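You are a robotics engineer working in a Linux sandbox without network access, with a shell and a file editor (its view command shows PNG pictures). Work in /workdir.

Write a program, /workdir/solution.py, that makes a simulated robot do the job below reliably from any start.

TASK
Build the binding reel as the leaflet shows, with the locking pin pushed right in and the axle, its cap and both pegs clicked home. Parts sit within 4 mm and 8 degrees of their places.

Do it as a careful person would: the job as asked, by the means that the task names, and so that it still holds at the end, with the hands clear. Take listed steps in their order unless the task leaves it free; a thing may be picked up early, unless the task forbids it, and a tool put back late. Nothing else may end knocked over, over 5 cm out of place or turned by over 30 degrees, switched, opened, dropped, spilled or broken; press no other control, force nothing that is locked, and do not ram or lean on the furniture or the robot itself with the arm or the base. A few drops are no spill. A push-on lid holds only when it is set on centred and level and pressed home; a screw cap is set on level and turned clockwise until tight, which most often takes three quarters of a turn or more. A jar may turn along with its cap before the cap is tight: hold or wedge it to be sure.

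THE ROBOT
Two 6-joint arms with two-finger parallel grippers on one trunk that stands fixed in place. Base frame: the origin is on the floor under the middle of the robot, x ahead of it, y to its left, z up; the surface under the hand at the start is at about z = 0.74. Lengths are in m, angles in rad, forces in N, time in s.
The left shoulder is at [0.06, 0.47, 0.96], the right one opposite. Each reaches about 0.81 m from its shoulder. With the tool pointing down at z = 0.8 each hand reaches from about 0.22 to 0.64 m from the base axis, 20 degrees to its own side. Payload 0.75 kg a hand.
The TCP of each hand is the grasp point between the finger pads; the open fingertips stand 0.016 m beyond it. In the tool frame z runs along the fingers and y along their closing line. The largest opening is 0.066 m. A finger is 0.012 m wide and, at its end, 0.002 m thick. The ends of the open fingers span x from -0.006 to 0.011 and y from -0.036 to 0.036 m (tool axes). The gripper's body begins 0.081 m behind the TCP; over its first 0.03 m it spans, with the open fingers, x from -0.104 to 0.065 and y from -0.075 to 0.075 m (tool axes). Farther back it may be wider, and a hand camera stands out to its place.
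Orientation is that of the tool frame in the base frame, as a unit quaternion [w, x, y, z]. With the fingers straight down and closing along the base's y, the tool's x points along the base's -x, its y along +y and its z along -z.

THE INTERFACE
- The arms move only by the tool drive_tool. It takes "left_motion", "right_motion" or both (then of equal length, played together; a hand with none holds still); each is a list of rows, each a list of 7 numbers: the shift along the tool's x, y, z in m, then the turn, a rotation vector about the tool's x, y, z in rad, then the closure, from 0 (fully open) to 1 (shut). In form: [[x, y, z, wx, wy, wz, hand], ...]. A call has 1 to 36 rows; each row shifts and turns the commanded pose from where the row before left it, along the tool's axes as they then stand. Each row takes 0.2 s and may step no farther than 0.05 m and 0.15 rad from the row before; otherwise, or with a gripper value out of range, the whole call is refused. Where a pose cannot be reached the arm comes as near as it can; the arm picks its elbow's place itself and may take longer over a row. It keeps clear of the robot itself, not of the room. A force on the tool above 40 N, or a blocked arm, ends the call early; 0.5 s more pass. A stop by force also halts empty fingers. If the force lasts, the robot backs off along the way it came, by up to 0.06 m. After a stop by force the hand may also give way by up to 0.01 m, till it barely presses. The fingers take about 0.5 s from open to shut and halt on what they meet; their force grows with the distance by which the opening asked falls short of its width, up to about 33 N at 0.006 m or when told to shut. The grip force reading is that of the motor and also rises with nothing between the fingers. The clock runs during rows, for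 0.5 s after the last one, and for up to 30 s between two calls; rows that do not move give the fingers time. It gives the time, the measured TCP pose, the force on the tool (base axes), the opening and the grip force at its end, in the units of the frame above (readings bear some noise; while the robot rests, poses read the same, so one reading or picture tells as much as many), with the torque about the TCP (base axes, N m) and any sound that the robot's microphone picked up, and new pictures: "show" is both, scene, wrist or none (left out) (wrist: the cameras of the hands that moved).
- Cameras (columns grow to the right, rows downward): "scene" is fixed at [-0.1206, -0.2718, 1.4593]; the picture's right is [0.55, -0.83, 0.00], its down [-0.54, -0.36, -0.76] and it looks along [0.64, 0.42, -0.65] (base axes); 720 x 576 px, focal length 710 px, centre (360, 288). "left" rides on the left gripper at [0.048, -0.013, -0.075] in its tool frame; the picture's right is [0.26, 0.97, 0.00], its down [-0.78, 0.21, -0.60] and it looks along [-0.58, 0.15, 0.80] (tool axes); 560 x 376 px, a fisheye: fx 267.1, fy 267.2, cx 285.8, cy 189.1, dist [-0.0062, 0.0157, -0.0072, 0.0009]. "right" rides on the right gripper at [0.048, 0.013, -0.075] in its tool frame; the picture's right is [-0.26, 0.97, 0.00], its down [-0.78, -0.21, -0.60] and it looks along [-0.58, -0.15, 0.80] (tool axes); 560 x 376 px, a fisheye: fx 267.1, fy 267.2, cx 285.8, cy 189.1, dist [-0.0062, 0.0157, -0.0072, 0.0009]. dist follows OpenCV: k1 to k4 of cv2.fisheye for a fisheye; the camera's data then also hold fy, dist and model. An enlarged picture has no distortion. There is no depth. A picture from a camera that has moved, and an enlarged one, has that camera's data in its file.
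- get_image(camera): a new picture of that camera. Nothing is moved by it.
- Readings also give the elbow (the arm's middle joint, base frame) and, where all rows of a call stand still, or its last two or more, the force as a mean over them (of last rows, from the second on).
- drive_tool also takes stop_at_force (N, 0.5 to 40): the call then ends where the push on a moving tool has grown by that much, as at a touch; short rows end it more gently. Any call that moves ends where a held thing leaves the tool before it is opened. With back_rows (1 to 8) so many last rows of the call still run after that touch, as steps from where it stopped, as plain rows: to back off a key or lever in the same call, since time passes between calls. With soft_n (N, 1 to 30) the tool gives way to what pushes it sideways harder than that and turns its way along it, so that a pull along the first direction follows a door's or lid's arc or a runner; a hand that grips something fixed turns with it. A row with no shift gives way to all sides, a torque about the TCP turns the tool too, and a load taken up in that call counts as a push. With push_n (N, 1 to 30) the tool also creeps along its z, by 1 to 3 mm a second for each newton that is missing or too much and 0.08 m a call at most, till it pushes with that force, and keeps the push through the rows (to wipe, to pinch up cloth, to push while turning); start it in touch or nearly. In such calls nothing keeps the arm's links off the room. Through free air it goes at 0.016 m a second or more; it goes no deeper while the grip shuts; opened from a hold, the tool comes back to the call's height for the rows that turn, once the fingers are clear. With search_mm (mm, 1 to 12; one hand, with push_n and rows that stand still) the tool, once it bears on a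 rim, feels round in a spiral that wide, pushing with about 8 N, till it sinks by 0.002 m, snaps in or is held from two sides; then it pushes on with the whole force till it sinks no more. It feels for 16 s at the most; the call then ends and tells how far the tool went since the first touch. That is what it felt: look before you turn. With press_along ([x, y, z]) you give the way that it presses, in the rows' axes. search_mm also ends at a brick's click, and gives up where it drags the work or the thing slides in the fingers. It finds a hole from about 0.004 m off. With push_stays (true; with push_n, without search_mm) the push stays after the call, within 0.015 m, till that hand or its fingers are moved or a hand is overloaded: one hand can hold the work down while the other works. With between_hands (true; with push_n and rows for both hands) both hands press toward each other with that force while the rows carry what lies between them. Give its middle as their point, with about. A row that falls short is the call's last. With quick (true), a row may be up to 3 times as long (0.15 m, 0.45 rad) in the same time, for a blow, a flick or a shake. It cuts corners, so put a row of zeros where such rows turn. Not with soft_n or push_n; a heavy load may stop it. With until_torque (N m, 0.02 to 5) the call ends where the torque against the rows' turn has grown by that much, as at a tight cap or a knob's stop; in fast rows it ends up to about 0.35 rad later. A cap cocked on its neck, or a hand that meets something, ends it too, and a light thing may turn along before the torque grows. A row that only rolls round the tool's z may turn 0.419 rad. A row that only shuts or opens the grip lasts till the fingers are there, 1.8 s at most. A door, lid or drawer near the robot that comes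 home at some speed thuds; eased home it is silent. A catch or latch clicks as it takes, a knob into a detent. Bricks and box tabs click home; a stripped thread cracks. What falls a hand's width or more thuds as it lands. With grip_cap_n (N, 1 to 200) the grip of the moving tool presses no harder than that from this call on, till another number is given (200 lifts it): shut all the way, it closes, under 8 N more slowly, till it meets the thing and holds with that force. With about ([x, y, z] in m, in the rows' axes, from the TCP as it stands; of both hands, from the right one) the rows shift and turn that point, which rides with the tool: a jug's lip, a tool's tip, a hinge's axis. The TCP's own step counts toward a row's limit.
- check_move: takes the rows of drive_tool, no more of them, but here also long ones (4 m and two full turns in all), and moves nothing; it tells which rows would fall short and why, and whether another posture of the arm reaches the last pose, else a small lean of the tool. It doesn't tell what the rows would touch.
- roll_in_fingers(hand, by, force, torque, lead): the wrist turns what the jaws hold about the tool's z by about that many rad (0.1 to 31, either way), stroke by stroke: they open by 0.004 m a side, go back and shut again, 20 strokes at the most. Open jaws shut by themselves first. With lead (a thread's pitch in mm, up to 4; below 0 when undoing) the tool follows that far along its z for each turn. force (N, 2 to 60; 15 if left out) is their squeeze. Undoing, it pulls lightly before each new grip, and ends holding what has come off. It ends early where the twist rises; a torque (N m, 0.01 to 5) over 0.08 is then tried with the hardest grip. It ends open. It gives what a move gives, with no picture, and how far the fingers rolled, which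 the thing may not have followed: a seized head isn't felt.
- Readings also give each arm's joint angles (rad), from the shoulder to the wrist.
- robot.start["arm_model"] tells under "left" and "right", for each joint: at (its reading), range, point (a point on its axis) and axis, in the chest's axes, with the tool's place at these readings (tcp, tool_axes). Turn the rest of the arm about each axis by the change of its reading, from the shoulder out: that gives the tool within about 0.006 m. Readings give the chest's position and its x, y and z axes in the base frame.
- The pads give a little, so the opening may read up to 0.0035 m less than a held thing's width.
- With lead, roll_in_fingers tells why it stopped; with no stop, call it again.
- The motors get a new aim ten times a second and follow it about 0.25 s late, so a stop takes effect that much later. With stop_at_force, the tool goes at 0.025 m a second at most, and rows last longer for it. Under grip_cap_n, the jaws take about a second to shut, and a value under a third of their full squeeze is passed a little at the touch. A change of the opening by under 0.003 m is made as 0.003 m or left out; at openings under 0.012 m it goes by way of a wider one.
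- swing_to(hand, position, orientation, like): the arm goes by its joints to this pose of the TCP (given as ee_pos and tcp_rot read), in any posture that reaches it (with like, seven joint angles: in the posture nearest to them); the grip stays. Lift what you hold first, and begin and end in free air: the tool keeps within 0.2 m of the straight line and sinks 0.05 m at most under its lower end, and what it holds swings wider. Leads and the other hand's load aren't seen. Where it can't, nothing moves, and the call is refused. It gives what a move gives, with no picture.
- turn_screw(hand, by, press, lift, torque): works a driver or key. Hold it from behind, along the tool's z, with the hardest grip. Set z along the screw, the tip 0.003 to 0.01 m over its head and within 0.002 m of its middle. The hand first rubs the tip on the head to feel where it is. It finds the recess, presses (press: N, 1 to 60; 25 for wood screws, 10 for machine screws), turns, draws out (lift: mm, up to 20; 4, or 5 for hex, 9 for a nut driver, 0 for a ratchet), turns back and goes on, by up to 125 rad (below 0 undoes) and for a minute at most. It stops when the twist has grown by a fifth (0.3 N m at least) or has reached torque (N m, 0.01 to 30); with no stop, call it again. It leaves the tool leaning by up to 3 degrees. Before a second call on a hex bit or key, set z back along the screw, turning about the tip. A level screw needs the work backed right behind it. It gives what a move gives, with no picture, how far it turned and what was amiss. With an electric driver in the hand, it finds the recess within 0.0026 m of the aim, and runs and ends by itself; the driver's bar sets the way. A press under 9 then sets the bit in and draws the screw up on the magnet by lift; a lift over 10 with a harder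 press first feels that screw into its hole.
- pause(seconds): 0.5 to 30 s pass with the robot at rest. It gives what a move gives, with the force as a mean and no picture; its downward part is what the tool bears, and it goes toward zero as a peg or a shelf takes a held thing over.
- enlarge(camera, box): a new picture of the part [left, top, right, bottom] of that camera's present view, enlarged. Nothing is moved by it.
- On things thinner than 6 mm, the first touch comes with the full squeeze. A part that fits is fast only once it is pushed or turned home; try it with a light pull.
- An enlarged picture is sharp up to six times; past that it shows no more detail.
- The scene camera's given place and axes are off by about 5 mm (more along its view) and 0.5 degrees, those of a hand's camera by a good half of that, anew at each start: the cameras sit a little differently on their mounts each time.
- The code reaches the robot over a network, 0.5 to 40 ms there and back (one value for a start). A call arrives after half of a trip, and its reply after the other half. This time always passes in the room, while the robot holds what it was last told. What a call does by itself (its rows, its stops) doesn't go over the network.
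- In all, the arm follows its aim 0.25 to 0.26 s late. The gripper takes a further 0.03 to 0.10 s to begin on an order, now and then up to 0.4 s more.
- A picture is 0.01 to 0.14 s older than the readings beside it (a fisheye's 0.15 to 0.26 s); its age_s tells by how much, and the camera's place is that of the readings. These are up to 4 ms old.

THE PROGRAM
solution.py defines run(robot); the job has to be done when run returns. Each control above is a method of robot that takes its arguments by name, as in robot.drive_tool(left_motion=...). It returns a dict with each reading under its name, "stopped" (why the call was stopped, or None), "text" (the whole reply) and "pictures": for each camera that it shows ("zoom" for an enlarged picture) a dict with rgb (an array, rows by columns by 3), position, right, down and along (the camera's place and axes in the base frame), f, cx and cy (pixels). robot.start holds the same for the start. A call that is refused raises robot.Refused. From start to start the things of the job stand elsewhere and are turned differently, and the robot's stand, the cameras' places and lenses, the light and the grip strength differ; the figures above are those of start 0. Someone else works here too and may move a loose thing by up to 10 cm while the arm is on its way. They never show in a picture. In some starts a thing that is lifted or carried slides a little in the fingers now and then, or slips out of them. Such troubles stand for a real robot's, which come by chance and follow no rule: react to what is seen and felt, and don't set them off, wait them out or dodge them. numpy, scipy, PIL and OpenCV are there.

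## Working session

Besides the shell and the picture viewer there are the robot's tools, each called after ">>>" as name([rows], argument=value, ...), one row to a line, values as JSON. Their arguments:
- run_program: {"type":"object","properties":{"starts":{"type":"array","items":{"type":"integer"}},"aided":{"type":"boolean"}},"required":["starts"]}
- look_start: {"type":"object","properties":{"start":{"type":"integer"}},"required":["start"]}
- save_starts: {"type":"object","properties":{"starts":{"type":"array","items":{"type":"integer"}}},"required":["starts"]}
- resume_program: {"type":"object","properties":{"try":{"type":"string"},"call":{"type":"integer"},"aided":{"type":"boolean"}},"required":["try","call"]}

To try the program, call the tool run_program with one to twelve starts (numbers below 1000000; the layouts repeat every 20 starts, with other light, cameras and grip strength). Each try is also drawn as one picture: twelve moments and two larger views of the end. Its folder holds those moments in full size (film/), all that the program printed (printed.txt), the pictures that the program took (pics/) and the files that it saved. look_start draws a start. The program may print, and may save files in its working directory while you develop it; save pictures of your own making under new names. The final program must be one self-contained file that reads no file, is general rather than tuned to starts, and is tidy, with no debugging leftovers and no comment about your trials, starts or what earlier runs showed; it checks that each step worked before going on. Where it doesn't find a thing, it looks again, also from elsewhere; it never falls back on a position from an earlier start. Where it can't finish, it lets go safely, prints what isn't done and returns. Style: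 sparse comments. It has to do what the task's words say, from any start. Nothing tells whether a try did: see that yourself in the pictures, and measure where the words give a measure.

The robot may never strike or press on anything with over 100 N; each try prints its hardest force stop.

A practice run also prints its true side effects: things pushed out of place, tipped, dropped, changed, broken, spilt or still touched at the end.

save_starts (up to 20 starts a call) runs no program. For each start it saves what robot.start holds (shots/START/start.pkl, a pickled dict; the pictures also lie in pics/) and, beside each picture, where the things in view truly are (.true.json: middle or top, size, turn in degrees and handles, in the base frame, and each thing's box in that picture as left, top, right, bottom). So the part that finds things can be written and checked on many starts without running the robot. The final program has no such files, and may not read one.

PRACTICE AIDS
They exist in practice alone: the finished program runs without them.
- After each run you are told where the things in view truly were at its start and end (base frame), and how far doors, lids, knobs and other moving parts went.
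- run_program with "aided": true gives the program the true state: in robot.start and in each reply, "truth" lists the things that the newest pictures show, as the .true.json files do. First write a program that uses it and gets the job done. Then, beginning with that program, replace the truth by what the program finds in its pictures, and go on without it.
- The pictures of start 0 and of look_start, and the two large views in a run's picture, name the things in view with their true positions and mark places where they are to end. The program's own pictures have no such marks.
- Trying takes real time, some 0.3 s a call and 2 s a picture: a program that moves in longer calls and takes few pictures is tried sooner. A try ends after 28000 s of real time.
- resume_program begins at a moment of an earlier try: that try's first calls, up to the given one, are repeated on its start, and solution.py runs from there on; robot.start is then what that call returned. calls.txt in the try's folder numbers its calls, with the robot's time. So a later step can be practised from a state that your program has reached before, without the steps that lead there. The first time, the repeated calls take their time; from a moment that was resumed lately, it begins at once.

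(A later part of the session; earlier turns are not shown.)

```bash
cd /workdir; cat src/plan.py
```

```text
ROBOT = "left", "right", "left arm", "right arm"
STAND = [Shape().block((0, 0.176), span(y, 0.15), (0.7, 0.856), BLACK) for y in (-0.6, -0.3, 0, 0.3, 0.6)] \
    + [Shape().rod((0.8, 0.98), 0.1, BLACK, centre=shoulder(hand)[:2]) for hand in SIDE]


def leaflet_foot(world):
    """The leaflet stands behind the trays; nothing is to go beyond this x."""
    return np.mean([world.pose(name)[0, 3] for name in OWNER]) + 0.18


class Room:
    """How freely one hand, with what it holds, can be placed among the other things."""

    def __init__(self, world, hand, gap=None, skip=(), load=None):
        self.world, self.hand = world, hand
        bodies = world.bodies()
        held = [name for name in bodies if world.parent.get(name) == hand]
        gap = world.gap[hand] if gap is None else gap
        self.points = np.vstack([hand_shape(2 * round(gap * 500)).skin] + ([] if load is None else [load])
                                + [at(world.local[name], SHAPES[name].skin) for name in held if name not in skip])
        self.things = [(shape, inv(T), at(T, shape.middle)) for name, (shape, T) in bodies.items()
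                       if name not in (hand, hand + " arm", *held, *skip)]
        self.things += [(shape, np.eye(4), shape.middle) for shape in STAND]
        self.leaflet = leaflet_foot(world)

    def clearance(self, q, far=0.03, behind=np.inf):
        T, joints, _ = chain(self.hand, q + self.world.offsets[self.hand])
        points = at(T @ self.world.local[self.hand], self.points[self.points[:, 2] < behind])
        forearm = np.linspace(joints[2], joints[3], 8)
        before = np.maximum(self.leaflet + 0.4 * (points[:, 2] - TABLE) - points[:, 0], points[:, 2] - 1.02)
        least = min(far, points[:, 2].min() - TABLE, np.maximum(before, np.abs(points[:, 1] - 0.2) - 0.3).min())
        for shape, back, middle in self.things:
            near = points[((points - middle) ** 2).sum(1) < (shape.radius + least) ** 2]
            if len(near) and least > 0:
                least = min(least, shape.clearance(at(back, near), least).min())
            if np.linalg.norm(forearm - middle, axis=1).min() < shape.radius + 0.08:
                least = min(least, shape.clearance(at(back, forearm), 0.08).min() - 0.045)
        return least

    def ease(self, T):
        """From 0 at the arm's limits to 1 well within them; None out of reach."""
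        q = self.world.joints_for(self.hand, T, 0.004)
        if q is None:
            return None, -1.0
        true = q + self.world.offsets[self.hand]
        stretch = UPPER + FORE - np.linalg.norm(chain(self.hand, true)[1][3] - shoulder(self.hand))
        return q, min(stretch / 0.06, (true - LOW).min() / 0.5, (HIGH - true).min() / 0.5, 1.0)

    def rate(self, poses, wanted=0.012):
        """How good a run of poses is: above 0 if all are within reach and touch nothing."""
        joints, ease = zip(*map(self.ease, poses))
        if min(ease) < 0:
            return -1.0
        free = min(self.clearance(q, wanted) for q in joints) / wanted
        return np.sqrt(min(ease) * free) if free > 0 else free / 10

    def route(self, goal):
        """Joint angles that lead to the goal, in an arc round what stands in the way; None if there is no way."""
        start, t, rng = self.world.q[self.hand], np.linspace(0, 1, 21)[1:, None], np.random.default_rng(0)
        wanted = np.minimum(np.minimum(self.clearance(start) * 0.7 + t * 0.1,
                                       self.clearance(goal) * 0.7 + (1 - t) * 0.1), 0.025)[:, 0]
        up, order = -np.eye(6)[1], rng.permutation(len(t) - 1)
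        arcs = [(lift * up, lift * up, late) for lift, late in ((0, 0), (0.15, 0), (0.3, 0), (0.3, 0.2), (0.5, 0.2))]
        arcs += [(*(rng.uniform(0, 0.7, (2, 1)) * up + rng.normal(size=(2, 6)) * wide), rng.uniform(0, 0.6))
                 for wide in np.linspace(0.05, 0.5, 150)]
        for leave, arrive, late in arcs:
            path = (start + np.clip((t - 0.5) * (1 + late) + 0.5, 0, 1) * (goal - start)
                    + np.abs(np.sin(np.pi * t)) ** 0.8 * (leave + t * (arrive - leave)))
            true = path[:-1] + self.world.offsets[self.hand]
            if (true > LOW).all() and (true < HIGH).all() and all(self.clearance(path[i]) >= wanted[i] for i in order):
                return list(path)
        return None


# The hand's pose on a part, the width held, and how much wider the fingers open to take it.
Grasp = namedtuple("Grasp", "pose width slack", defaults=[0.018])
SNUG = 0.005


def grasps(point, straight, toward, closing, tilts, depth, width, slack=0.018):
    """Grasps that pinch `point` that deep behind the fingertips, at each tilt and either way round."""
    return [Grasp(aim(point, np.cos(t) * straight + np.sin(t) * toward, k * closing) @ pose(Z * depth - TIP), width, slack)
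            for t in np.radians(tilts) for k in (1, -1)]


def across(height, tilts, depth, width, side=X, closing=Y):
    """Spare grasps from one side at a height of the part, leaning toward its foot or, below 0, toward its head."""
    return grasps((0, 0, height), side, -Z, closing, tilts, depth, width, 0.012)


def by_bore(radius, half):
    """Grasps for a wheel that lies flat, with one fingertip in its bore and the other on its rim."""
    return [grasp for face in (1, -1) for grasp in
            grasps((-radius / 2 - 0.002, 0, face * half), -face * Z, Y, X, (0,), 0.0035, radius - 0.001, SNUG)]


ANY_SPIN = np.radians(np.arange(-180, 180, 10))
# In the part's frame: how it is best taken, how else if it lies awkwardly, and how it may be turned about its z.
Hold = namedtuple("Hold", "grasps spare spins")
PEG_HOLD = Hold(grasps((0, 0, 0.033), -Z, X, Y, (25, 40), 0.006, 0.014),
                across(0.035, (38, 0), 0.003, 0.014) + across(0.018, (0, -30, -60), 0.003, 0.014), ANY_SPIN)
HOLDS = {
    "post": Hold(grasps((0, 0, 0.07), -Z, Y, X, (15, 25, 35), 0.01, 0.024),
                 [grasp for side, closing, width in ((Y, X, 0.024), (X, Y, 0.04)) for k in (1, -1)
                  for grasp in across(0.085, (65, 40, 0), 0.005, width, k * side, closing)
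                  + across(0.035, (0, -35), 0.005, width, k * side, closing)], [0]),
    "pin": Hold(grasps((0, 0, 0.042), X, -Z, Y, (28, 35), 0.004, 0.008),
                across(0.045, (15,), 0.003, 0.008) + across(0.076, (0, 30), 0.004, 0.018)
                + across(0.022, (0, -30), 0.0025, 0.008), ANY_SPIN),
    "axle": Hold(grasps((0, 0, 0.064), X, -Z, Y, (0, 15, 30), 0.008, 0.01),
                 across(0.06, (0, 20), 0.0035, 0.01) + across(0.09, (0, 30), 0.003, 0.01)
                 + across(0.032, (0, -30), 0.0035, 0.01), ANY_SPIN),
    "spacer": Hold(grasps((0, 0, 0), X, -Z, Y, (0, 20, 40), 0.003, 0.026),
                   across(0.002, (0, 55, 90), 0.003, 0.026) + across(-0.002, (-40,), 0.003, 0.026), ANY_SPIN),
    "plain disc": Hold(grasps((-0.033, 0, 0), X, Y, Z, (0,), 0, 0.008), by_bore(0.055, 0.004), ANY_SPIN),
    "roll": Hold(grasps((-0.025, 0, 0), X, Y, Z, (0,), 0, 0.032), by_bore(0.0377, 0.016), ANY_SPIN),
    "crank disc": Hold(grasps((-0.041, 0, 0), X, Y, Z, (0,), 0, 0.008), by_bore(0.055, 0.004), ANY_SPIN),
    "cap": Hold(grasps((0, 0, 0.01), X, -Z, Y, (0, 20, 40), 0.003, 0.027),
                across(0.012, (0, 55, 90), 0.003, 0.027) + across(0.006, (-30, -60, -90), 0.003, 0.027), ANY_SPIN),
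    "first peg": PEG_HOLD,
    "second peg": PEG_HOLD,
    "bar": Hold(grasps((-0.028, 0, 0.007), -Z, X, Y, (25, 33, 40), 0.003, 0.022),
                grasps((-0.028, 0, 0.007), -Z, X, Y, (0,), 0.003, 0.022, 0.012)
                + grasps((-0.024, 0.003, 0.006), -Y, X, Z, (0, 35), 0.004, 0.012, 0.012)
                + grasps((-0.024, -0.003, 0.006), Y, X, Z, (0, 35), 0.004, 0.012, 0.012), [0, np.pi]),
}
OWNER = {"red tray": "left", "green tray": "right"}
# How far short of their seats the fingers must let go of parts, and how far from the axle wheels are pushed.
SHORT = {"pin": 0.035, "roll": 0.02}
WHEELS = {"spacer": 0.011, "plain disc": 0.014, "roll": 0.019, "crank disc": 0.014}


def best(options):
    """The (score, choice) pair with the highest score."""
    return max(options, key=lambda pair: pair[0])


def standoff(name, grasp):
    """How far back from a grasp the fingertips are well clear of the part."""
    return max(TIP[2] - at(inv(grasp), SHAPES[name].corners)[:, 2].min() + 0.025, 0.045)


def plan_place(world, hand, name, grasp):
    """The best turn of a part about its axis for putting it in with this grasp: (score, place on the base)."""
    part, room = PARTS[name], Room(world, hand, grasp.width + 0.008, skip=(name, *ROBOT))
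    if name in WHEELS and grasp.width > 0.034:
        return 0, None
    places = [part.place @ spun(spin) for spin in HOLDS[name].spins]
    return best((room.rate([world.pose("base") @ place @ along(d) @ grasp.pose
                            for d in (SHORT.get(name, 0), part.stroke + 0.02)], 0.02), place) for place in places)


def compatible(held, taken):
    """Whether one hand can take a part with one grasp while the other holds it with another."""
    for out, back, loose, wide in ((0, 0, 0, 0), (0, 0, 0, 12), (0, 0, 7, 0), (0.012, 0, 7, 0), (0, 0.012, 0, 12),
                                   (0.03, 0, 7, 0), (0, 0.03, 0, 12)):
        giver, taker = hand_shape(round(held.width * 1000) + loose), hand_shape(round(taken.width * 1000) + wide)
        T = along(out) @ inv(held.pose) @ taken.pose @ along(-back)
        if giver.clearance(at(T, taker.skin), 0.004).min() < 0.003 or taker.clearance(at(inv(T), giver.skin), 0.004).min() < 0.003:
            return False
    return taken.slack > SNUG


def turned(name, grasp, step=1):
    spins = HOLDS[name].spins
    return [grasp._replace(pose=spun(spin) @ grasp.pose) for spin in spins[::step if len(spins) > 2 else 1]]


@lru_cache(None)
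def passes_to(name, i, j):
    every = HOLDS[name].grasps + HOLDS[name].spare
    return any(compatible(every[i], taken) for taken in turned(name, every[j], 3))


class Choices:
    """The ways to take a part, from where it lies or out of the other hand."""

    def __init__(self, world, name):
        self.world, self.name, self.rated = world, name, {}
        self.grasps = HOLDS[name].grasps + HOLDS[name].spare

    def worth(self, hand, i, passes=2):
        """How well the part goes in from this grasp, if need be after so many passes from hand to hand."""
        if (hand, i, passes) not in self.rated:
            if not passes:
                worth = plan_place(self.world, hand, self.name, self.grasps[i])[0]
            elif (worth := self.worth(hand, i, 0)) < 0.05:
                onward = sorted(((self.worth(OTHER[hand], j, passes - 1), j) for j in range(len(self.grasps))), reverse=True)
                worth = max(worth, next((0.05 * then for then, j in onward if then > 0 and passes_to(self.name, i, j)), 0))
            self.rated[hand, i, passes] = worth
        return self.rated[hand, i, passes]

    def pick(self, T):
        """The hand and grasp that suit both taking the part at pose T and putting it in: (score, (hand, grasp))."""
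        world, options = self.world, [(0, None)]
        for i, (_, width, slack) in enumerate(self.grasps):
            if i == len(HOLDS[self.name].grasps) and best(options)[0] > 0.1:
                break
            poses = [(raised(T @ grasp.pose, 0.0015), grasp) for grasp in turned(self.name, self.grasps[i])]
            for hand in SIDE:
                shut, wide = (Room(world, hand, gap, skip=(self.name, *ROBOT)) for gap in (width, width + slack))
                score, grasp = best([(0, None)] + [
                    (min(wide.rate([G, G @ along(-0.04)], 0.008), shut.rate([G, raised(G, 0.05)], 0.004)) * (2 - G[2, 2]) / 3, grasp)
                    for G, grasp in poses if G[2, 2] < -0.4 and shut.rate([G]) > 0])
                score *= 1.3 if hand == OWNER[PARTS[self.name].tray] else 1
                if score > best(options)[0]:
                    options.append((score * self.worth(hand, i), (hand, grasp)))
        return best(options)

    def hand_over(self):
        """Where the hand that has the part offers it, and the other hand's grasp: (score, (pose, grasp))."""
        world, giver, options = self.world, self.world.parent[self.name], [(0, None)]
        taker, held = OTHER[giver], Grasp(inv(world.local[self.name]), world.gap[giver])
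        rooms = {hand: Room(world, hand, skip=(self.name, *ROBOT)) for hand in SIDE}
        offers = [(rooms[giver].rate([T], 0.03), T) for point in ((0.37, 0, 0.92), (0.37, 0.05, 1.0))
                  for _, T in leanings(point, (0.3, -SIDE[giver], -0.6), (0, 0.45, 0.9))]
        for i in sorted(range(len(self.grasps)), key=lambda i: -self.worth(taker, i)):
            for grasp in turned(self.name, self.grasps[i], 3):
                if 0.6 * self.worth(taker, i) > best(options)[0] and compatible(held, grasp):
                    reaches = [(score, T, T @ inv(held.pose) @ grasp.pose) for score, T in offers if score > 0.4]
                    options += [(self.worth(taker, i) * score * rooms[taker].rate([N, N @ along(-0.06)], 0.03), (T, grasp))
                                for score, T, N in reaches if (N[1, 2] - T[1, 2]) * SIDE[giver] > 0.7]
        return best(options)


def leanings(point, way, leans):
    """Tool poses with the fingertips on a point, leaning from that way by these angles, to all sides."""
    return [(lean, aim(point, way, (0.6, 0.8, 0.01)) @ spun(turn) @ pose(R=rot(X * lean)) @ spun(roll) @ pose(-TIP))
            for lean in leans for turn in np.linspace(0, 2 * np.pi, 12 if lean else 1, endpoint=False)
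            for roll in np.arange(8) * np.pi / 4]


def in_view(world, hand, T, target):
    """From 0 to 1, how near the middle of the hand's picture the target lies."""
    return np.clip(unit(at(inv(T @ world.local[hand + " camera"]), target))[2] / 0.8, 0, 1)


def plan_push(world, name, seat):
    """The hand, and its pose in the part's frame, for pushing a part to its seat: (score, (hand, pose))."""
    top, options = (SHAPES[name].solids[0].points if name in WHEELS else SHAPES[name].corners)[:, 2].max(), []
    points = [(0, 0, top)] if name not in WHEELS else spatial(WHEELS[name] * 1j ** np.arange(1, 4), top)
    for hand in SIDE:
        room = Room(world, hand, 0, skip=(name, *ROBOT))
        for point in points:
            for lean, G in leanings(point, -Z, (0, 0.3, 0.55, 0.8)):
                score = room.rate([seat @ along(d) @ G for d in (0, 0.03 + SHORT.get(name, 0))])
                options.append((score * np.cos(lean) ** 2 * (1 - 0.5 * abs(G[2, 1])), (hand, G)))
    return best(options)


def plan_hold_down(world, hand, target):
    """The pose of shut fingertips on the deck that keeps clear of the work at the target: (score, pose)."""
    room, B, options = Room(world, hand, 0, skip=["base"]), world.pose("base"), [(0, None)]
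    for x in (0.11, 0.07, 0.03, -0.01, -0.04):
        for y in (0.068, 0.03, -0.025, -0.068):
            for lean, T in leanings(at(B, (x, y, DECK)), -Z, (0, 0.3, 0.55, 0.75)):
                q, ease = room.ease(T)
                score = max(ease, 0) ** 0.3 * np.cos(lean) * (1 + 2 * x) * (3 + in_view(world, hand, T, target))
                if score > best(options)[0] and SHAPES["base"].clearance(at(inv(B) @ raised(T, 0.012), room.points)).min() > 0.008:
                    options.append((score * room.clearance(q, 0.04, -0.015) / 0.04, T))
    return best(options)


def plan_put_down(world, hand, name):
    """The hand's pose that lays what it holds back in its cradle, or else on a free spot: (score, pose)."""
    part, bodies, grasp = PARTS[name], world.bodies(), inv(world.local[name])
    bare, laden = Room(world, hand, skip=[name]), Room(world, hand)
    spots = [np.array([x, y, 0.002]) for x in np.arange(0.32, 0.58, 0.05) for y in np.arange(-0.2, 0.65, 0.06)]
    options = [(laden, 1, pose(spot + Z * support_height(bodies, spot)) @ T) for spot in spots for T in resting_poses(name)[::8]]
    if part.cradle is not None:
        options += [(bare, 5, raised(world.pose(part.tray) @ part.cradle @ spun(spin), 0.002)) for spin in HOLDS[name].spins]
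    return best((worth * room.rate([T @ grasp, raised(T @ grasp, 0.05)], 0.002), T @ grasp) for room, worth, T in options)


def plan_view(world, hand, target, distance, shapes, want=None, keep=0.025):
    """The way to where a hand's camera best sees these things near the target point, or None.

    `want` rates the line of sight.
    """
    room, bodies, mount, options = Room(world, hand), world.bodies(), world.local[hand + " camera"], []
    gaze = rot(Y * 0.2)
    for rise in np.radians([12, 25, 40, 55, 70, 88]):
        for turn in np.linspace(0, 2 * np.pi, int(20 * np.cos(rise)) + 1, endpoint=False):
            sight = rot(Z * turn) @ rot(Y * rise) @ X
            for far in (distance, 1.3 * distance, 1.7 * distance):
                poses = [aim(target - far * sight, sight, np.cross(Z, sight)) @ spun(roll) @ pose(R=gaze)
                         @ pose(-mount[:3, 3]) for roll in np.arange(-3, 3) * np.pi / 3]
                score, q = best((ease - 0.05 * np.abs(q - world.q[hand]).sum(), q) if ease > 0 else (-9, q)
                                for q, ease in map(room.ease, poses))
                if score > -9:
                    options.append(((want(sight) if want else 1) * distance / far * np.clip(score + 0.8, 0.1, 1), q))
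    chosen = 0, None
    for score, q in sorted(options, key=lambda pair: -pair[0]):
        if score <= chosen[0]:
            break
        if room.clearance(q, keep + 0.001) > keep:
            eye = (world.tool(hand, q) @ mount)[:3, 3]
            shown = min(share_in_sight(bodies, name, eye, target, (hand, hand + " arm")) for name in shapes) if shapes else 1
            if score * shown > chosen[0] and (path := room.route(q)):
                chosen = score * shown, path
    return chosen[1]


def share_in_sight(bodies, name, eye, target, skip):
    """How much of a thing's edges near the target the other things leave in sight."""
    shape, T = bodies[name]
    points = at(T, shape.edges(at(inv(T), eye), 0.004)[0])
    points = points[np.argsort(np.linalg.norm(points - target, axis=1))[:120]]
    depth, free = np.linalg.norm(points - eye, axis=1), np.ones(len(points), bool)
    for other, (shape, T) in bodies.items():
        if other != name and other not in skip:
            free &= shape.first_hit(at(inv(T), eye), unit(points - eye) @ T[:3, :3])[0] > depth - 0.002
    return free.mean()
```

```bash
cd /workdir; cat src/job.py
```

```text
NOWHERE = pose((0.39, 0.2, -1))
LOOKOUTS = [np.array([x, y, TABLE]) for x in (0.36, 0.54) for y in np.arange(-0.25, 0.7, 0.22)]


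def distance(A, B):
    return np.linalg.norm(apart(A, B) * (1, 1, 1, 0.12, 0.12, 0.12))


class Job:
    def __init__(self, robot):
        self.robot, self.world = robot, World(robot.start)
        self.eyes = Eyes(robot, self.world)
        self.arms = {hand: Arm(robot, self.world, hand) for hand in SIDE}
        self.width, self.worker, self.found, self.passes = {}, "left", None, 0
        for name in (*SUPPORTS, *PARTS):
            self.world.put(name, None, NOWHERE, doubt(1, 1))
        for name, part in PARTS.items():
            if part.cradle is not None:
                self.world.put(name, part.tray, part.cradle,
                               carried(doubt((1.5, 1.5, 0.5), (1, 1, 4)), pose(R=part.cradle[:3, :3].T)))

    def holds(self, hand):
        return any(self.world.parent[name] == hand for name in PARTS)

    def rest_joints(self, hand):
        return self.world.joints_for(hand, aim((0.3, 0.47 * SIDE[hand] - 0.05, 1.04), -Z, Y))

    def route(self, hand, path):
        arm = self.arms[hand]
        arm.haven = None
        arm.follow(path)
        arm.haven = arm.pose

    def travel(self, hand, q):
        """Move through free air; if there is no direct way, the other arm makes room and this one goes by its rest."""
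        other = OTHER[hand]
        for mover, goal in ((None, None), (other, self.rest_joints(other)), (hand, self.rest_joints(hand))):
            path = mover and Room(self.world, mover).route(goal)
            if path:
                self.route(mover, path)
            free = Room(self.world, hand, skip=SHAPES).clearance(q, 0.04, -0.02) > 0.02 or mover
            path = free and Room(self.world, hand).route(q)
            if path:
                return self.route(hand, path)
        raise Trouble(f"no free way for the {hand} arm")

    def go(self, hand, T):
        self.travel(hand, self.arms[hand].joints(T))

    def park(self, hand):
        if np.abs(self.arms[hand].q - self.rest_joints(hand)).max() > 0.1:
            self.travel(hand, self.rest_joints(hand))

    def spot(self, name):
        return at(self.world.pose(name), SHAPES[name].middle), SHAPES[name].radius * 1.1 + 0.008

    def vantage(self, target, distance, shapes=(), way=-Z):
        """Bring a camera, if it can be that of a free hand, to look at a point about that way; gives the hand."""
        for hand in sorted(SIDE, key=lambda hand: (self.holds(hand), SIDE[hand] * (0.06 - target[1]))):
            if np.linalg.norm(self.arms[OTHER[hand]].pose[:2, 3] - target[:2]) < 0.3:
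                self.park(OTHER[hand])
            if not self.holds(hand) and self.arms[hand].gap < 0.05:
                self.arms[hand].grip(OPENING)
            path = plan_view(self.world, hand, target, distance, shapes, lambda sight: max(sight @ way, 0.05))
            if path:
                self.route(hand, path)
                return hand

    def make_sure(self, name):
        """Find a thing once more from close by."""
        middle, radius = self.spot(name)
        hand = self.vantage(middle, 0.32 if name in SUPPORTS else 0.17, [name])
        if not hand:
            return False
        self.eyes.look(hand, [other for other in SUPPORTS if other != name and self.world.pose(other)[2, 3] > 0])
        return self.eyes.find(hand, name, middle[:2], (0.025, 0.025), 0.6, [(middle, radius + 0.015)], again=True)

    def search(self, name, near):
        """Look for a thing with the scene camera, then with the hands' cameras, first near a point and then all over."""
        print("SEARCH", name, near)
        for hand in SIDE:
            self.park(hand)
        near, old = np.r_[near[:2], TABLE], self.world.pose(name)
        targets = [near] + sorted(LOOKOUTS, key=lambda target: np.linalg.norm(target - near))
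        views = [(near, unit(way)) for way in (Y - Z, -Y - Z, X - Z)]
        for view in [None, (near, -Z), *[(target, -Z) for target in targets[1:3]], *views, *[(t, -Z) for t in targets[3:]]]:
            camera = self.vantage(view[0], 0.3, way=view[1]) if view else "scene"
            if camera and self.eyes.find(camera, name, TABLE_MIDDLE, TABLE_HALF, 0.5):
                if self.make_sure(name):
                    self.found = name
                    return
                self.world.put(name, None, old, doubt(1, 1))
        raise Trouble(f"the {name} is nowhere to be seen")

    def survey(self):
        for hand in SIDE:
            self.arms[hand].grip(OPENING)
            self.eyes.calibrate(hand)
        for name, y in (("green tray", -0.1), ("red tray", 0.5), ("base", 0.2)):
            self.search(name, (0.45, y))
        self.search("bar", self.spot("red tray")[0])
        self.park("left")
        self.eyes.look("scene", SUPPORTS)

    def slide_base(self):
        """Push the base round with the fingertips, to where both hands can work on it."""
        world = self.world
        for _ in range(30):
            goal, B = base_station(world), world.pose("base")
            rooms = {hand: Room(world, hand) for hand in SIDE}
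            print("base off", apart(B, goal)[[0, 1, 5]] * MM[[0, 1, 5]], round(station_rating(rooms, B), 2), round(station_rating(rooms, goal), 2))
            if (distance(B, goal) < 0.035 and self.askew() < 0.25
                    and station_rating(rooms, B) > min(station_rating(rooms, goal) - 0.12, 0.7)):
                return
            plan = plan_shove(world, goal, [hand for hand in SIDE if not self.holds(hand)])
            if not plan:
                break
            try:
                self.shove(*plan)
            except Trouble as trouble:
                self.recover(trouble)
                self.search("base", self.spot("base")[0])
        if self.askew() > 0.45:
            raise Trouble("the base won't go where both hands reach it")

    def askew(self):
        return abs(wrap(yaw_of(self.world.pose("base")) - 3.02))

    def shove(self, shove, hand, poses):
        world, arm, B = self.world, self.arms[hand], self.world.pose("base")
        self.park(OTHER[hand])
        arm.grip(0)
        self.go(hand, raised(poses[0], 0.05))
        world.loosen("base", doubt((1, 1, 0), (0, 0, 0.5)))
        if not self.eyes.look(arm.hand, ["base"]) and not self.eyes.look("scene", ["base"]):
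            raise Trouble("the base isn't where it was")
        poses = [level(world.pose("base")) @ inv(level(B)) @ T for T in poses]
        place, yaw = planar(world.pose("base"))
        arm.line(poses[0])
        arm.line(poses[1], 0.3)
        drag = BASE_DRAG / np.hypot(1, (np.conj(shove.point) * shove.force).imag / BASE_RADIUS)
        aims = []
        for T, t in zip(poses[1:], np.linspace(0, 1, 5)):
            force = spatial(drag * shove.force * np.exp(1j * shoved(place, yaw, shove, t)[1]), -1.5)
            q = arm.joints(T)
            aims.append(q + SAG + SLACK * np.clip((arm.joints(poses[-1]) - arm.q) / 0.01, -1, 1) + arm.give(force, TIP))
        arm.drive(aims, pace=0.3)
        print("  shove", arm.hand, np.round(shove, 3), poses[0][:3, 2], "end", apart(arm.pose @ pose(TIP), poses[-1] @ pose(TIP))[:3] * 1000, self.robot.last[arm.hand + "_contact_force"])
        place, yaw = shoved(place, yaw, shove)
        world.put("base", None, flat(place.real, place.imag, TABLE, yaw), doubt((7, 7, 0.3), (0.1, 0.1, 4)))
        arm.line(pose(-0.01 * unit(force)) @ arm.pose)
        arm.leave(raised(arm.pose, 0.06))
        if "base" not in self.eyes.look(arm.hand, ["base", *OWNER]) and not self.eyes.look("scene", ["base"]):
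            raise Trouble("the base didn't slide as expected")
        print("  miss", step_of(flat(place.real, place.imag, TABLE, yaw), world.pose("base"))[[0, 1, 5]] * MM[[0, 1, 5]], "of", np.degrees(wrap(yaw - yaw_of(B))).round())

    def look_at(self, camera, name, spot=None):
        """Look at a part together with what carries or takes it; gives the names of those that were seen."""
        host = PARTS[name].host
        names = ([PARTS[host].host] if host != "base" else []) + [host, name]
        return self.eyes.look(camera, names, [spot or self.spot(name)])

    def gripping(self, hand):
        return abs(self.world.gap[hand] - self.width[hand]) < 0.0035

    def check_grip(self, hand, name):
        if not self.gripping(hand):
            raise Trouble(f"the {name} isn't in the fingers")

    def fetch(self, name):
        """Take a part from where it lies, or out of the other hand."""
        world, giver = self.world, self.world.parent[name]
        if giver in SIDE:
            score, choice = Choices(world, name).hand_over()
            if not choice:
                raise Trouble(f"the {name} can't be passed from hand to hand")
            self.go(giver, choice[0])
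            hand, (grasp, width, slack) = OTHER[giver], choice[1]
        else:
            score, choice = Choices(world, name).pick(world.pose(name))
            if not choice:
                raise Trouble(f"the {name} lies where the fingers can't take it")
            hand, (grasp, width, slack) = choice
            self.park(OTHER[hand])
        print("fetch", name, "from", giver, hand, round(score, 2), (world.pose(name) @ grasp)[:3, 2])
        arm, self.width[hand] = self.arms[hand], width - 0.001
        arm.grip(width + (min(slack, 0.014) if giver in SIDE else slack))
        self.go(hand, world.pose(name) @ grasp @ along(-standoff(name, grasp)))
        if giver in SIDE:
            world.shake(name)
            self.eyes.look(giver, [name], [self.spot(name)])
        seen = self.eyes.look(hand, [giver] * (giver in SUPPORTS) + [name], [self.spot(name)])
        if name not in seen and self.found != name and giver not in SIDE:
            return self.search(name, self.spot(name)[0])
        self.found, T = None, world.pose(name) @ grasp
        if slack == SNUG:
            arm.line(T @ along(-0.008), 0.3)
            print("  trim", arm.trim(T @ along(-0.0055), TIP, 0.0007) * 1000)
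            arm.press([(T @ along(-0.002), 0 * Z), (T, 3 * T[:3, 2])], TIP)
        else:
            arm.line(T @ along(-0.004), 0.3)
            print("  trim", arm.trim(T, TIP, 0.001, tries=6) * 1000)
        arm.grip(0)
        print("  gap", arm.gap, "off", step_of(T, arm.pose) * MM)
        if not self.gripping(hand):
            arm.grip(max(arm.gap, width) + min(slack, 0.014))
            world.loosen(name, 9 * world.play(name))
            raise Trouble(f"the fingers missed the {name}")
        world.attach(name, hand)
        tips = grasp @ pose(TIP)
        world.loosen(name, carried(doubt((1.5, 3, 1.5), (4, 3, 4)), tips))
        centred = np.linalg.inv(carried(doubt((50, 0.4, 50), (1.5, 50, 1.5)), tips))
        world.observe(hand, name, Fit(inv(grasp), centred, np.zeros(6), 1, 0))
        if giver in SIDE:
            arm.haven = None
            self.arms[giver].grip(self.width[giver] + (SNUG if name in WHEELS else 0.008))
            self.arms[giver].leave(self.arms[giver].pose @ along(-0.06))
        else:
            arm.leave(raised(arm.pose, 0.05))
        self.check_grip(hand, name)
        self.eyes.look(hand, [name], [self.spot(name)])
        print("  in hand", step_of(inv(grasp), world.local[name]) * MM)

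    def hold_down(self, hand, target):
        """Press the base on the table with shut fingertips, so that it stands a push from the side."""
        arm = self.arms[hand]
        score, T = plan_hold_down(self.world, hand, target)
        print("hold down", score, at(inv(self.world.pose("base")) @ T, TIP), T[:3, 2])
        arm.grip(0)
        path = score > 0 and Room(self.world, hand).route(arm.joints(raised(T, 0.03)))
        if not path:
            raise Trouble("no room to hold the base down")
        self.route(hand, path)
        arm.line(raised(T, 0.003), 0.3)
        for force in (4, 9, 13, 17, 21):
            r = arm.press([(raised(T, -0.002), -Z * force)], TIP)
            if r[hand + "_contact_force"][2] > 19:
                break
        print("  holding", r[hand + "_contact_force"], apart(arm.pose, T) * MM)
        return arm

    def assume(self, name, proud):
        """Take it that a part is on the line to its seat, that far out."""
        part = PARTS[name]
        self.world.put(name, part.host, place_on_host(name, part.place) @ along(proud), doubt((0.4, 0.4, 2), (1, 1, 0.5)))
        self.world.shake("base", part.host, *["post"] * (part.host == "axle"))
        for other in WHEELS:
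            if self.world.parent[other] == part.host and other != name and self.proud(other) > proud + 0.001:
                self.world.local[other] = place_on_host(other, PARTS[other].place) @ along(proud)

    def proud(self, name):
        """How far a part stands out from its seat."""
        return (inv(place_on_host(name, PARTS[name].place)) @ self.world.local[name])[2, 3]

    def review(self, name):
        """See where on its line a part is that has been let go of; tells whether it is there at all."""
        if [camera for camera in (self.worker, "scene") if name in self.look_at(camera, name)]:
            return True
        believed, (middle, radius) = self.proud(name), self.spot(name)
        for way in (-Y - Z, X - Z, Y - Z):
            hand = self.vantage(middle, 0.17, [name], unit(way))
            if hand and name in self.look_at(hand, name):
                return True
            pics = hand and self.eyes.shoot(hand, [(middle, radius + PARTS[name].stroke / 2)])
            for proud in np.arange(0, PARTS[name].stroke, 0.008) if hand else ():
                self.assume(name, proud)
                if self.eyes.measure(hand, pics, name):
                    return True
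            self.assume(name, believed)
        return False

    def lose(self, name):
        near = self.spot(name)[0]
        self.world.put(name, None, NOWHERE, doubt(1, 1))
        self.search(name, near)

    def recover(self, trouble=None):
        """Take both hands back to free air."""
        if trouble:
            print(f"Trying again: {trouble}.")
        for arm in self.arms.values():
            try:
                arm.relax()
                if arm.haven is not None:
                    arm.leave(arm.haven)
            except Trouble:
                arm.haven = None

    def next_step(self, name, count, pushes):
        """Do what a part needs next; tells whether it is home."""
        world, part, parent = self.world, PARTS[name], self.world.parent[name]
        if parent in SIDE and not self.gripping(parent):
            self.lose(name)
        elif parent in SIDE:
            score, place = plan_place(world, parent, name, Grasp(inv(world.local[name]), world.gap[parent]))
            print("place", name, round(score, 2), (world.pose("base") @ place @ inv(world.local[name]))[:3, 2])
            if score > 0:
                Fitting(self, parent, name, place).run(count)
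            else:
                self.passes += 1
                if self.passes > 4:
                    raise Trouble(f"neither hand can bring the {name} to its place")
                self.fetch(name)
        elif world.pose(name)[2, 3] < 0:
            self.lose(name)
        elif parent != part.host:
            self.fetch(name)
        elif not self.review(name):
            self.lose(name)
        else:
            proud = self.proud(name)
            print("  proud", proud * 1000, step_of(place_on_host(name, part.place), world.local[name]) * MM, world.clicks > count)
            if name in CLICKS:
                home = world.clicks > count or (len(pushes) > 2 and proud < 0.001)
            else:
                home = proud < (0.03 if name == "roll" else 0.0015 + 0.0005 * len(pushes))
            if home:
                return True
            pushes.append(proud)
            Push(self, name).run(count)

    def mount(self, name):
        count, pushes, troubles, self.passes = self.world.clicks, [], [], 0
        for _ in range(24):
            try:
                if self.next_step(name, count, pushes):
                    return
            except Trouble as trouble:
                troubles.append(str(trouble))
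                if troubles.count(str(trouble)) > 2:
                    raise
                self.recover(trouble)
        raise Trouble(f"the {name} won't go home")

    def put_down(self, hand, name):
        arm = self.arms[hand]
        score, T = plan_put_down(self.world, hand, name)
        if score > 0:
            self.go(hand, raised(T, 0.05))
            arm.line(T, 0.2)
            arm.grip(arm.gap + 0.012)
            self.world.attach(name, None)
            arm.leave(raised(arm.pose, 0.06))

    def finish(self):
        """Lay down what is still held and take the hands out of the way."""
        for hand in SIDE:
            try:
                for name in PARTS:
                    if self.world.parent[name] == hand:
                        self.put_down(hand, name)
                self.park(hand)
            except Trouble as trouble:
                print(f"The {hand} hand stays where it is: {trouble}.")


def run(robot):
    job, undone = Job(robot), list(PARTS)
    try:
        job.survey()
        job.slide_base()
        while undone:
            job.mount(undone[0])
            undone.pop(0)
    except (Trouble, robot.Refused) as trouble:
        print(f"Giving up: {trouble}. Not in place: {', '.join(undone)}.")
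        job.recover()
    job.finish()
```

```bash
cd /workdir; cat src/fitting.py src/arm.py
```

```text
CLICKS = "axle", "cap", "first peg", "second peg"


def place_on_host(name, place):
    host = PARTS[name].host
    return place if host == "base" else inv(PARTS[host].place) @ place


class Thrust:
    """One hand moving a part along the line that leads to its seat."""

    def __init__(self, job, hand, name, place):
        self.job, self.world, self.arm, self.hand, self.name = job, job.world, job.arms[hand], hand, name
        self.part, self.local, job.worker = PARTS[name], place_on_host(name, place), hand

    @property
    def seat(self):
        return self.world.pose(self.part.host) @ self.local

    @property
    def off(self):
        """Where the point that bears the force is from its last place, in the seat's axes."""
        return at(inv(self.seat) @ self.arm.pose, self.point) - at(self.grasp, self.point)

    def tool(self, P):
        return self.seat @ P @ self.grasp

    def press(self, steps):
        """Take the part through (pose, force along its way) steps."""
        reply = self.arm.press([(self.tool(P), -self.seat[:3, 2] * force) for P, force in steps], self.point)
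        print("  press", round(steps[-1][0][2, 3] * 1000, 1), steps[-1][1], "off", self.off * 1000, "F", reply[self.hand + "_contact_force"] @ self.seat[:3, :3], "W" * (len(steps) > 5))

    def advance(self, depth):
        """Go on to that distance from the seat in light steps; tells whether the part got there."""
        stuck = 0
        while (before := self.off[2]) > depth + 0.0015:
            if stuck > 3:
                return False
            if stuck:
                self.press(self.coax(before - 0.002, stuck))
            else:
                self.press([(along(max(before - 0.005, depth)), 1.5)])
            stuck = 0 if before - self.off[2] > 0.0012 else stuck + 1
        return True

    def click(self, count):
        """Press ever harder till more than `count` clicks have been heard."""
        if self.name not in CLICKS or self.world.clicks > count:
            return
        helper = self.part.host != "base" and self.job.hold_down(OTHER[self.hand], self.seat[:3, 3])
        for force in (4, 7, 9, 11, 13, 16, 19, 22):
            self.press([(along(self.off[2] - 0.0015), force)])
            if self.world.clicks > count or self.off[2] < -0.012:
                break
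        self.arm.relax()
        if helper:
            helper.relax()
            helper.leave(raised(helper.pose, 0.04))


class Push(Thrust):
    """Shut fingertips pushing a part the rest of its way."""

    point = TIP

    def __init__(self, job, name):
        place = job.world.pose(PARTS[name].host) @ place_on_host(name, PARTS[name].place)
        score, (hand, self.grasp) = plan_push(job.world, name, place)
        print("push", name, hand, round(score, 2), (place @ self.grasp)[:3, 2])
        if score <= 0:
            raise Trouble(f"no room to push the {name} home")
        super().__init__(job, hand, name, PARTS[name].place)

    def coax(self, depth, level):
        return [(along(depth), 1.5 + 1.2 * level)]

    def run(self, count):
        job = self.job
        job.park(OTHER[self.hand])
        self.arm.grip(0)
        job.go(self.hand, self.tool(along(job.proud(self.name) + 0.03)))
        job.look_at(self.hand, self.name)
        self.arm.trim(self.tool(along(job.proud(self.name) + 0.005)), TIP, 0.001, self.seat[:3, 2])
        self.advance(-0.002)
        self.click(count)
        job.assume(self.name, max(self.off[2], 0))
        self.arm.leave(self.tool(along(self.off[2] + 0.035)))


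class Fitting(Thrust):
    """One hand putting the part that it holds into its place."""

    def __init__(self, job, hand, name, place):
        super().__init__(job, hand, name, place)
        self.nose, self.cameras = Z * SHAPES[name].corners[:, 2].min(), ["scene", hand]

    @property
    def grasp(self):
        return inv(self.world.local[self.name])

    @property
    def point(self):
        return at(self.world.local[self.name], self.nose)

    @property
    def mouth(self):
        return at(self.seat, self.nose + Z * self.part.stroke)

    def look(self, cameras):
        """The cameras that saw both the part and what takes it."""
        self.job.check_grip(self.hand, self.name)
        self.world.shake(self.name)
        middle = (self.mouth + at(self.world.pose(self.name), self.nose)) / 2
        radius = max(0.035, np.abs(SHAPES[self.name].corners[:, :2]).max() * 1.25)
        return [camera for camera in cameras
                if {self.name, self.part.host} <= self.job.look_at(camera, self.name, (middle, radius))]

    def coax(self, depth, level):
        circle = 0.001 * (level + 0.3) * np.exp(1j * np.linspace(0, 2 * np.pi, 9))
        return [(pose(p), 1.5 + 0.5 * level) for p in spatial(np.r_[circle, 0], depth)]

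    def entry(self, height):
        """The part's pose before its hole. The post's foot has no lead-in, so it goes in by one corner."""
        return self.cornered(0.0022, height, 1) if self.name == "post" else along(self.part.stroke + height)

    def cornered(self, inset, height, lean):
        corner = np.array([0.012, 0.02, 0])
        tilt = rot(np.array([-0.065, 0.11, 0]) * lean)
        return pose(corner + (-inset, -inset, self.part.stroke + height), tilt) @ pose(-corner)

    def call_helper(self):
        """Bring the other hand's camera to where it sees what this hand's camera can't."""
        other, axis = OTHER[self.hand], self.seat[:3, 2]
        first = unit(self.mouth - self.world.pose(self.hand + " camera")[:3, 3])
        blind = unit(first - axis * (first @ axis))
        path = plan_view(self.world, other, self.mouth, 0.17, [self.name, self.part.host],
                         lambda sight: 0.1 + np.linalg.norm(np.cross(sight, blind)) ** 2)
        if path:
            self.job.route(other, path)
            self.cameras = [other, "scene", self.hand]

    def line_up(self):
        for _ in range(4):
            seen = self.look(self.cameras)
            if len(seen) < 2 and len(self.cameras) < 3:
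                self.call_helper()
                seen = self.look(self.cameras)
            if not seen:
                return False
            miss = self.off - at(self.entry(0.003), self.nose) + self.nose
            print("  miss", miss * 1000, step_of(self.seat @ self.entry(0), self.world.pose(self.name))[3:] * 57.3, seen)
            if np.hypot(*miss[:2]) < 0.0012 and abs(miss[2]) < 0.0025:
                break
            left = self.arm.trim(self.tool(self.entry(0.003)), self.point, 0.0006, self.seat[:3, 2])
            print("  trim", left * 1000)
            if np.linalg.norm(miss) < 0.008 and left < 0.0014:
                break
        return True

    def engage(self):
        """Lead the part a little way into its hole; tells whether it went."""
        stroke = self.part.stroke
        if self.name == "post":
            self.press([(self.cornered(0.0022, -0.002, 1), 0.5)])
            self.press([(self.cornered(-0.003, -0.004, 1), 1.5)])
            self.press([(self.cornered(-0.002, -0.006, 0.6), 2), (self.cornered(-0.001, -0.009, 0.2), 2)])
        else:
            self.press([(along(stroke), 0), (along(stroke - 0.002), 0.5)])
        if not self.advance(stroke - 0.008):
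            return False
        self.look([self.hand])
        print("  engaged", self.off * 1000)
        return self.off[2] < stroke - 0.003 and np.hypot(*self.off[:2]) < 0.005

    def release(self):
        arm, back = self.arm, standoff(self.name, self.grasp)
        depth = max(self.off[2], 0)
        arm.relax()
        arm.grip(self.job.width[self.hand] + 0.009)
        self.job.assume(self.name, depth)
        arm.haven = arm.pose @ along(-back)
        arm.leave(arm.haven)

    def run(self, count):
        """Put the part in and let go of it."""
        job, short = self.job, SHORT.get(self.name, 0)
        job.go(self.hand, self.tool(self.entry(0.03)))
        if not self.look([self.hand]) and not self.look(["scene"]):
            self.call_helper()
            if not self.look(self.cameras[:1]):
                job.search("base", job.spot("base")[0])
                job.slide_base()
                raise Trouble(f"the {self.name} and its place couldn't be seen together")
        for attempt in range(4):
            self.arm.line(self.tool(self.entry(0.007)), 0.3)
            if attempt == 1:
                self.call_helper()
            if self.line_up() and self.engage() and (self.advance(short) or self.off[2] < short + 0.005):
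                break
        else:
            raise Trouble(f"the {self.name} won't go in")
        try:
            if not short:
                self.press([(along(self.off[2] - 0.003), 3)])
            self.click(count)
        finally:
            self.release()


OPENING = 0.066
# For each joint: N m/rad, and in rad the usual and greatest lag by friction, the lag at rest and the least step.
STIFFNESS = np.array([64, 200, 170, 52, 90, 6.0])
SLACK = np.array([2.5, 13, 5, 3, 4.5, 4]) / 1000
BAND = np.array([4.5, 18, 11, 7, 7, 7]) / 1000
SAG = np.array([0, -8, 0, 0, -4, 0]) / 1000
JUMP = np.array([2.5, 2.5, 2.5, 5, 5, 6]) / 1000


class Trouble(Exception):
    pass


class Arm:
    """Drives one arm by its joints and makes up for their friction and give."""

    def __init__(self, robot, world, hand):
        self.robot, self.world, self.hand = robot, world, hand
        self.aim, self.closure, self.haven = self.q.copy(), 0.0, None

    @property
    def q(self):
        return self.world.q[self.hand]

    @property
    def pose(self):
        return self.world.pose(self.hand)

    @property
    def gap(self):
        return self.world.gap[self.hand]

    def joints(self, T):
        q = self.world.joints_for(self.hand, T)
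        if q is None:
            raise Trouble(f"the {self.hand} hand can't reach that far")
        return q

    def drive(self, aims=(), rest=0, pace=1.0, **options):
        rows, last = [], self.aim
        for goal in aims:
            reach = np.abs(jacobian(self.hand, last)[:3] * (goal - last)).sum() / 0.05 + np.abs(goal - last).sum() / 0.15
            path = [fk(self.hand, q) for q in np.linspace(last, goal, int(3 * reach / pace) + 2)]
            begin = path[0]
            for T, after in zip(path[1:], path[2:] + [None]):
                d = None if after is None else step_of(begin, after) / pace
                if d is None or np.linalg.norm(d[:3]) > 0.045 or np.linalg.norm(d[3:]) > 0.14:
                    rows.append([*map(float, step_of(begin, T)), self.closure])
                    begin = T
            last = goal
        rows += [[0.0] * 6 + [self.closure]] * rest
        self.aim = last.copy()
        for i in range(0, len(rows), 36):
            reply = self.robot.drive_tool(**{self.hand + "_motion": rows[i:i + 36]}, **options)
            self.world.read(reply)
            if "out of reach" in reply["text"]:
                self.aim = self.q + SAG
                raise Trouble(f"the {self.hand} arm fell short")
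            if reply["stopped"]:
                self.aim = self.q.copy()
                break
        return reply

    def follow(self, path, pace=1.0, tries=4):
        """Move through free air along these joint angles."""
        way = np.clip((path[-1] - [self.q, *path][max(len(path) - 4, 0)]) / 0.01, -1, 1)
        lags = [SAG + SLACK * np.clip((b - a) / 0.005, -1, 1) for a, b in zip([self.q, *path], path)]
        gap, reply = self.gap, self.drive(np.add(path, lags), 1, pace)
        if reply["stopped"]:
            # A thing held by its rim may be reported lost while the fingers still have it.
            if tries and "left the tool" in reply["stopped"] and abs(self.gap - gap) < 0.002:
                reached = np.argmin(np.linalg.norm(np.subtract(path, self.q), axis=1))
                return self.follow(path[min(reached + 1, len(path) - 1):], pace, tries - 1)
            raise Trouble(f"the {self.hand} arm was stopped: {reply['stopped']}")
        # The robot's own aim is not told, so the lag that shows corrects what is believed of it.
        excess = self.aim - self.q - lags[-1]
        self.aim -= np.where(np.abs(way) == 1, excess - np.clip(excess / 2, -0.003, 0.003), 0)

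    def line(self, T, pace=0.5):
        start = self.pose
        d = apart(T, start)
        n = int(max(np.linalg.norm(d[:3]) / 0.02, np.linalg.norm(d[3:]) / 0.1)) + 1
        self.follow([self.joints(nudged(start, d * i / n)) for i in range(1, n + 1)], pace)

    def leave(self, T):
        """End a piece of close work at a pose in free air."""
        self.line(T, 0.3)
        self.haven = None

    def trim(self, T, point, within, loose=None, tries=10):
        """Bring a point of the tool to where it is at pose T, moving only joints whose least step helps."""
        if np.linalg.norm(apart(T, self.pose) * (1, 1, 1, 0.1, 0.1, 0.1)) > 0.008:
            self.line(T, 0.3)
        weight = np.diag([1, 1, 1, 0.04, 0.04, 0.04])
        if loose is not None:
            weight[:3, :3] -= 0.7 * np.outer(loose, loose)
        boost = np.zeros(6)
        for _ in range(tries):
            error = weight @ apart(T @ pose(point), self.pose @ pose(point))
            if np.linalg.norm(error) < within:
                break
            J = jacobian(self.hand, self.q + self.world.offsets[self.hand])
            J[:3] += np.cross(J[3:].T, self.pose[:3, :3] @ point).T
            J = weight @ J
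            best = np.inf, None
            for chosen in (np.arange(1, 64)[:, None] >> np.arange(6) & 1) > 0:
                step = np.zeros(6)
                step[chosen] = np.linalg.lstsq(np.vstack([J[:, chosen], 0.01 * np.eye(6)[chosen][:, chosen]]),
                                               np.r_[error, np.zeros(chosen.sum())], None)[0]
                step = np.sign(step) * np.maximum(np.abs(step), JUMP)
                cost = ((error - J @ step) ** 2).sum() + ((J * JUMP * 0.6 * chosen) ** 2).sum()
                best = min(best, (cost, step), key=lambda pair: pair[0])
            step, before = best[1], self.q
            way = np.sign(step)
            resting = self.q + SAG + np.clip(self.aim - self.q - SAG, -0.5 * SLACK, 0.5 * SLACK)
            self.drive([np.where(way, self.q + step + SAG + way * SLACK + boost * (boost * way > 0), resting)], 1)
            self.aim = self.q + SAG + np.clip(self.aim - self.q - SAG, -BAND, BAND)
            boost = np.where(way * (self.q - before) < 0.4 * np.abs(step), boost * (boost * way > 0) + way * 0.002, 0)
            boost = np.clip(boost, SLACK - BAND - 0.002, BAND - SLACK + 0.002)
        return np.linalg.norm(weight @ apart(T @ pose(point), self.pose @ pose(point)))

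    def give(self, force, point=(0, 0, 0), torque=(0, 0, 0)):
        """How far the joints' aims must lead for the tool to exert this force and torque."""
        torque = torque + np.cross(self.pose[:3, :3] @ point, force)
        return jacobian(self.hand, self.q + self.world.offsets[self.hand]).T @ np.r_[force, torque] / STIFFNESS

    def press(self, steps, point, pace=0.15, **options):
        """Go through (pose, force) steps, bearing with that force at a point of the tool."""
        aims, last = [], self.q
        for T, force in steps:
            q = self.joints(T)
            aims.append(q + SAG + SLACK * np.clip((q - last) / 0.003, -1, 1) + self.give(force, point))
            last = q
        return self.drive(aims, 1, pace, **options)

    def relax(self):
        return self.drive([self.q + SAG], 1)

    def grip(self, gap):
        self.closure = float(np.clip(1 - gap / OPENING, 0, 1))
        return self.drive(rest=3)
```

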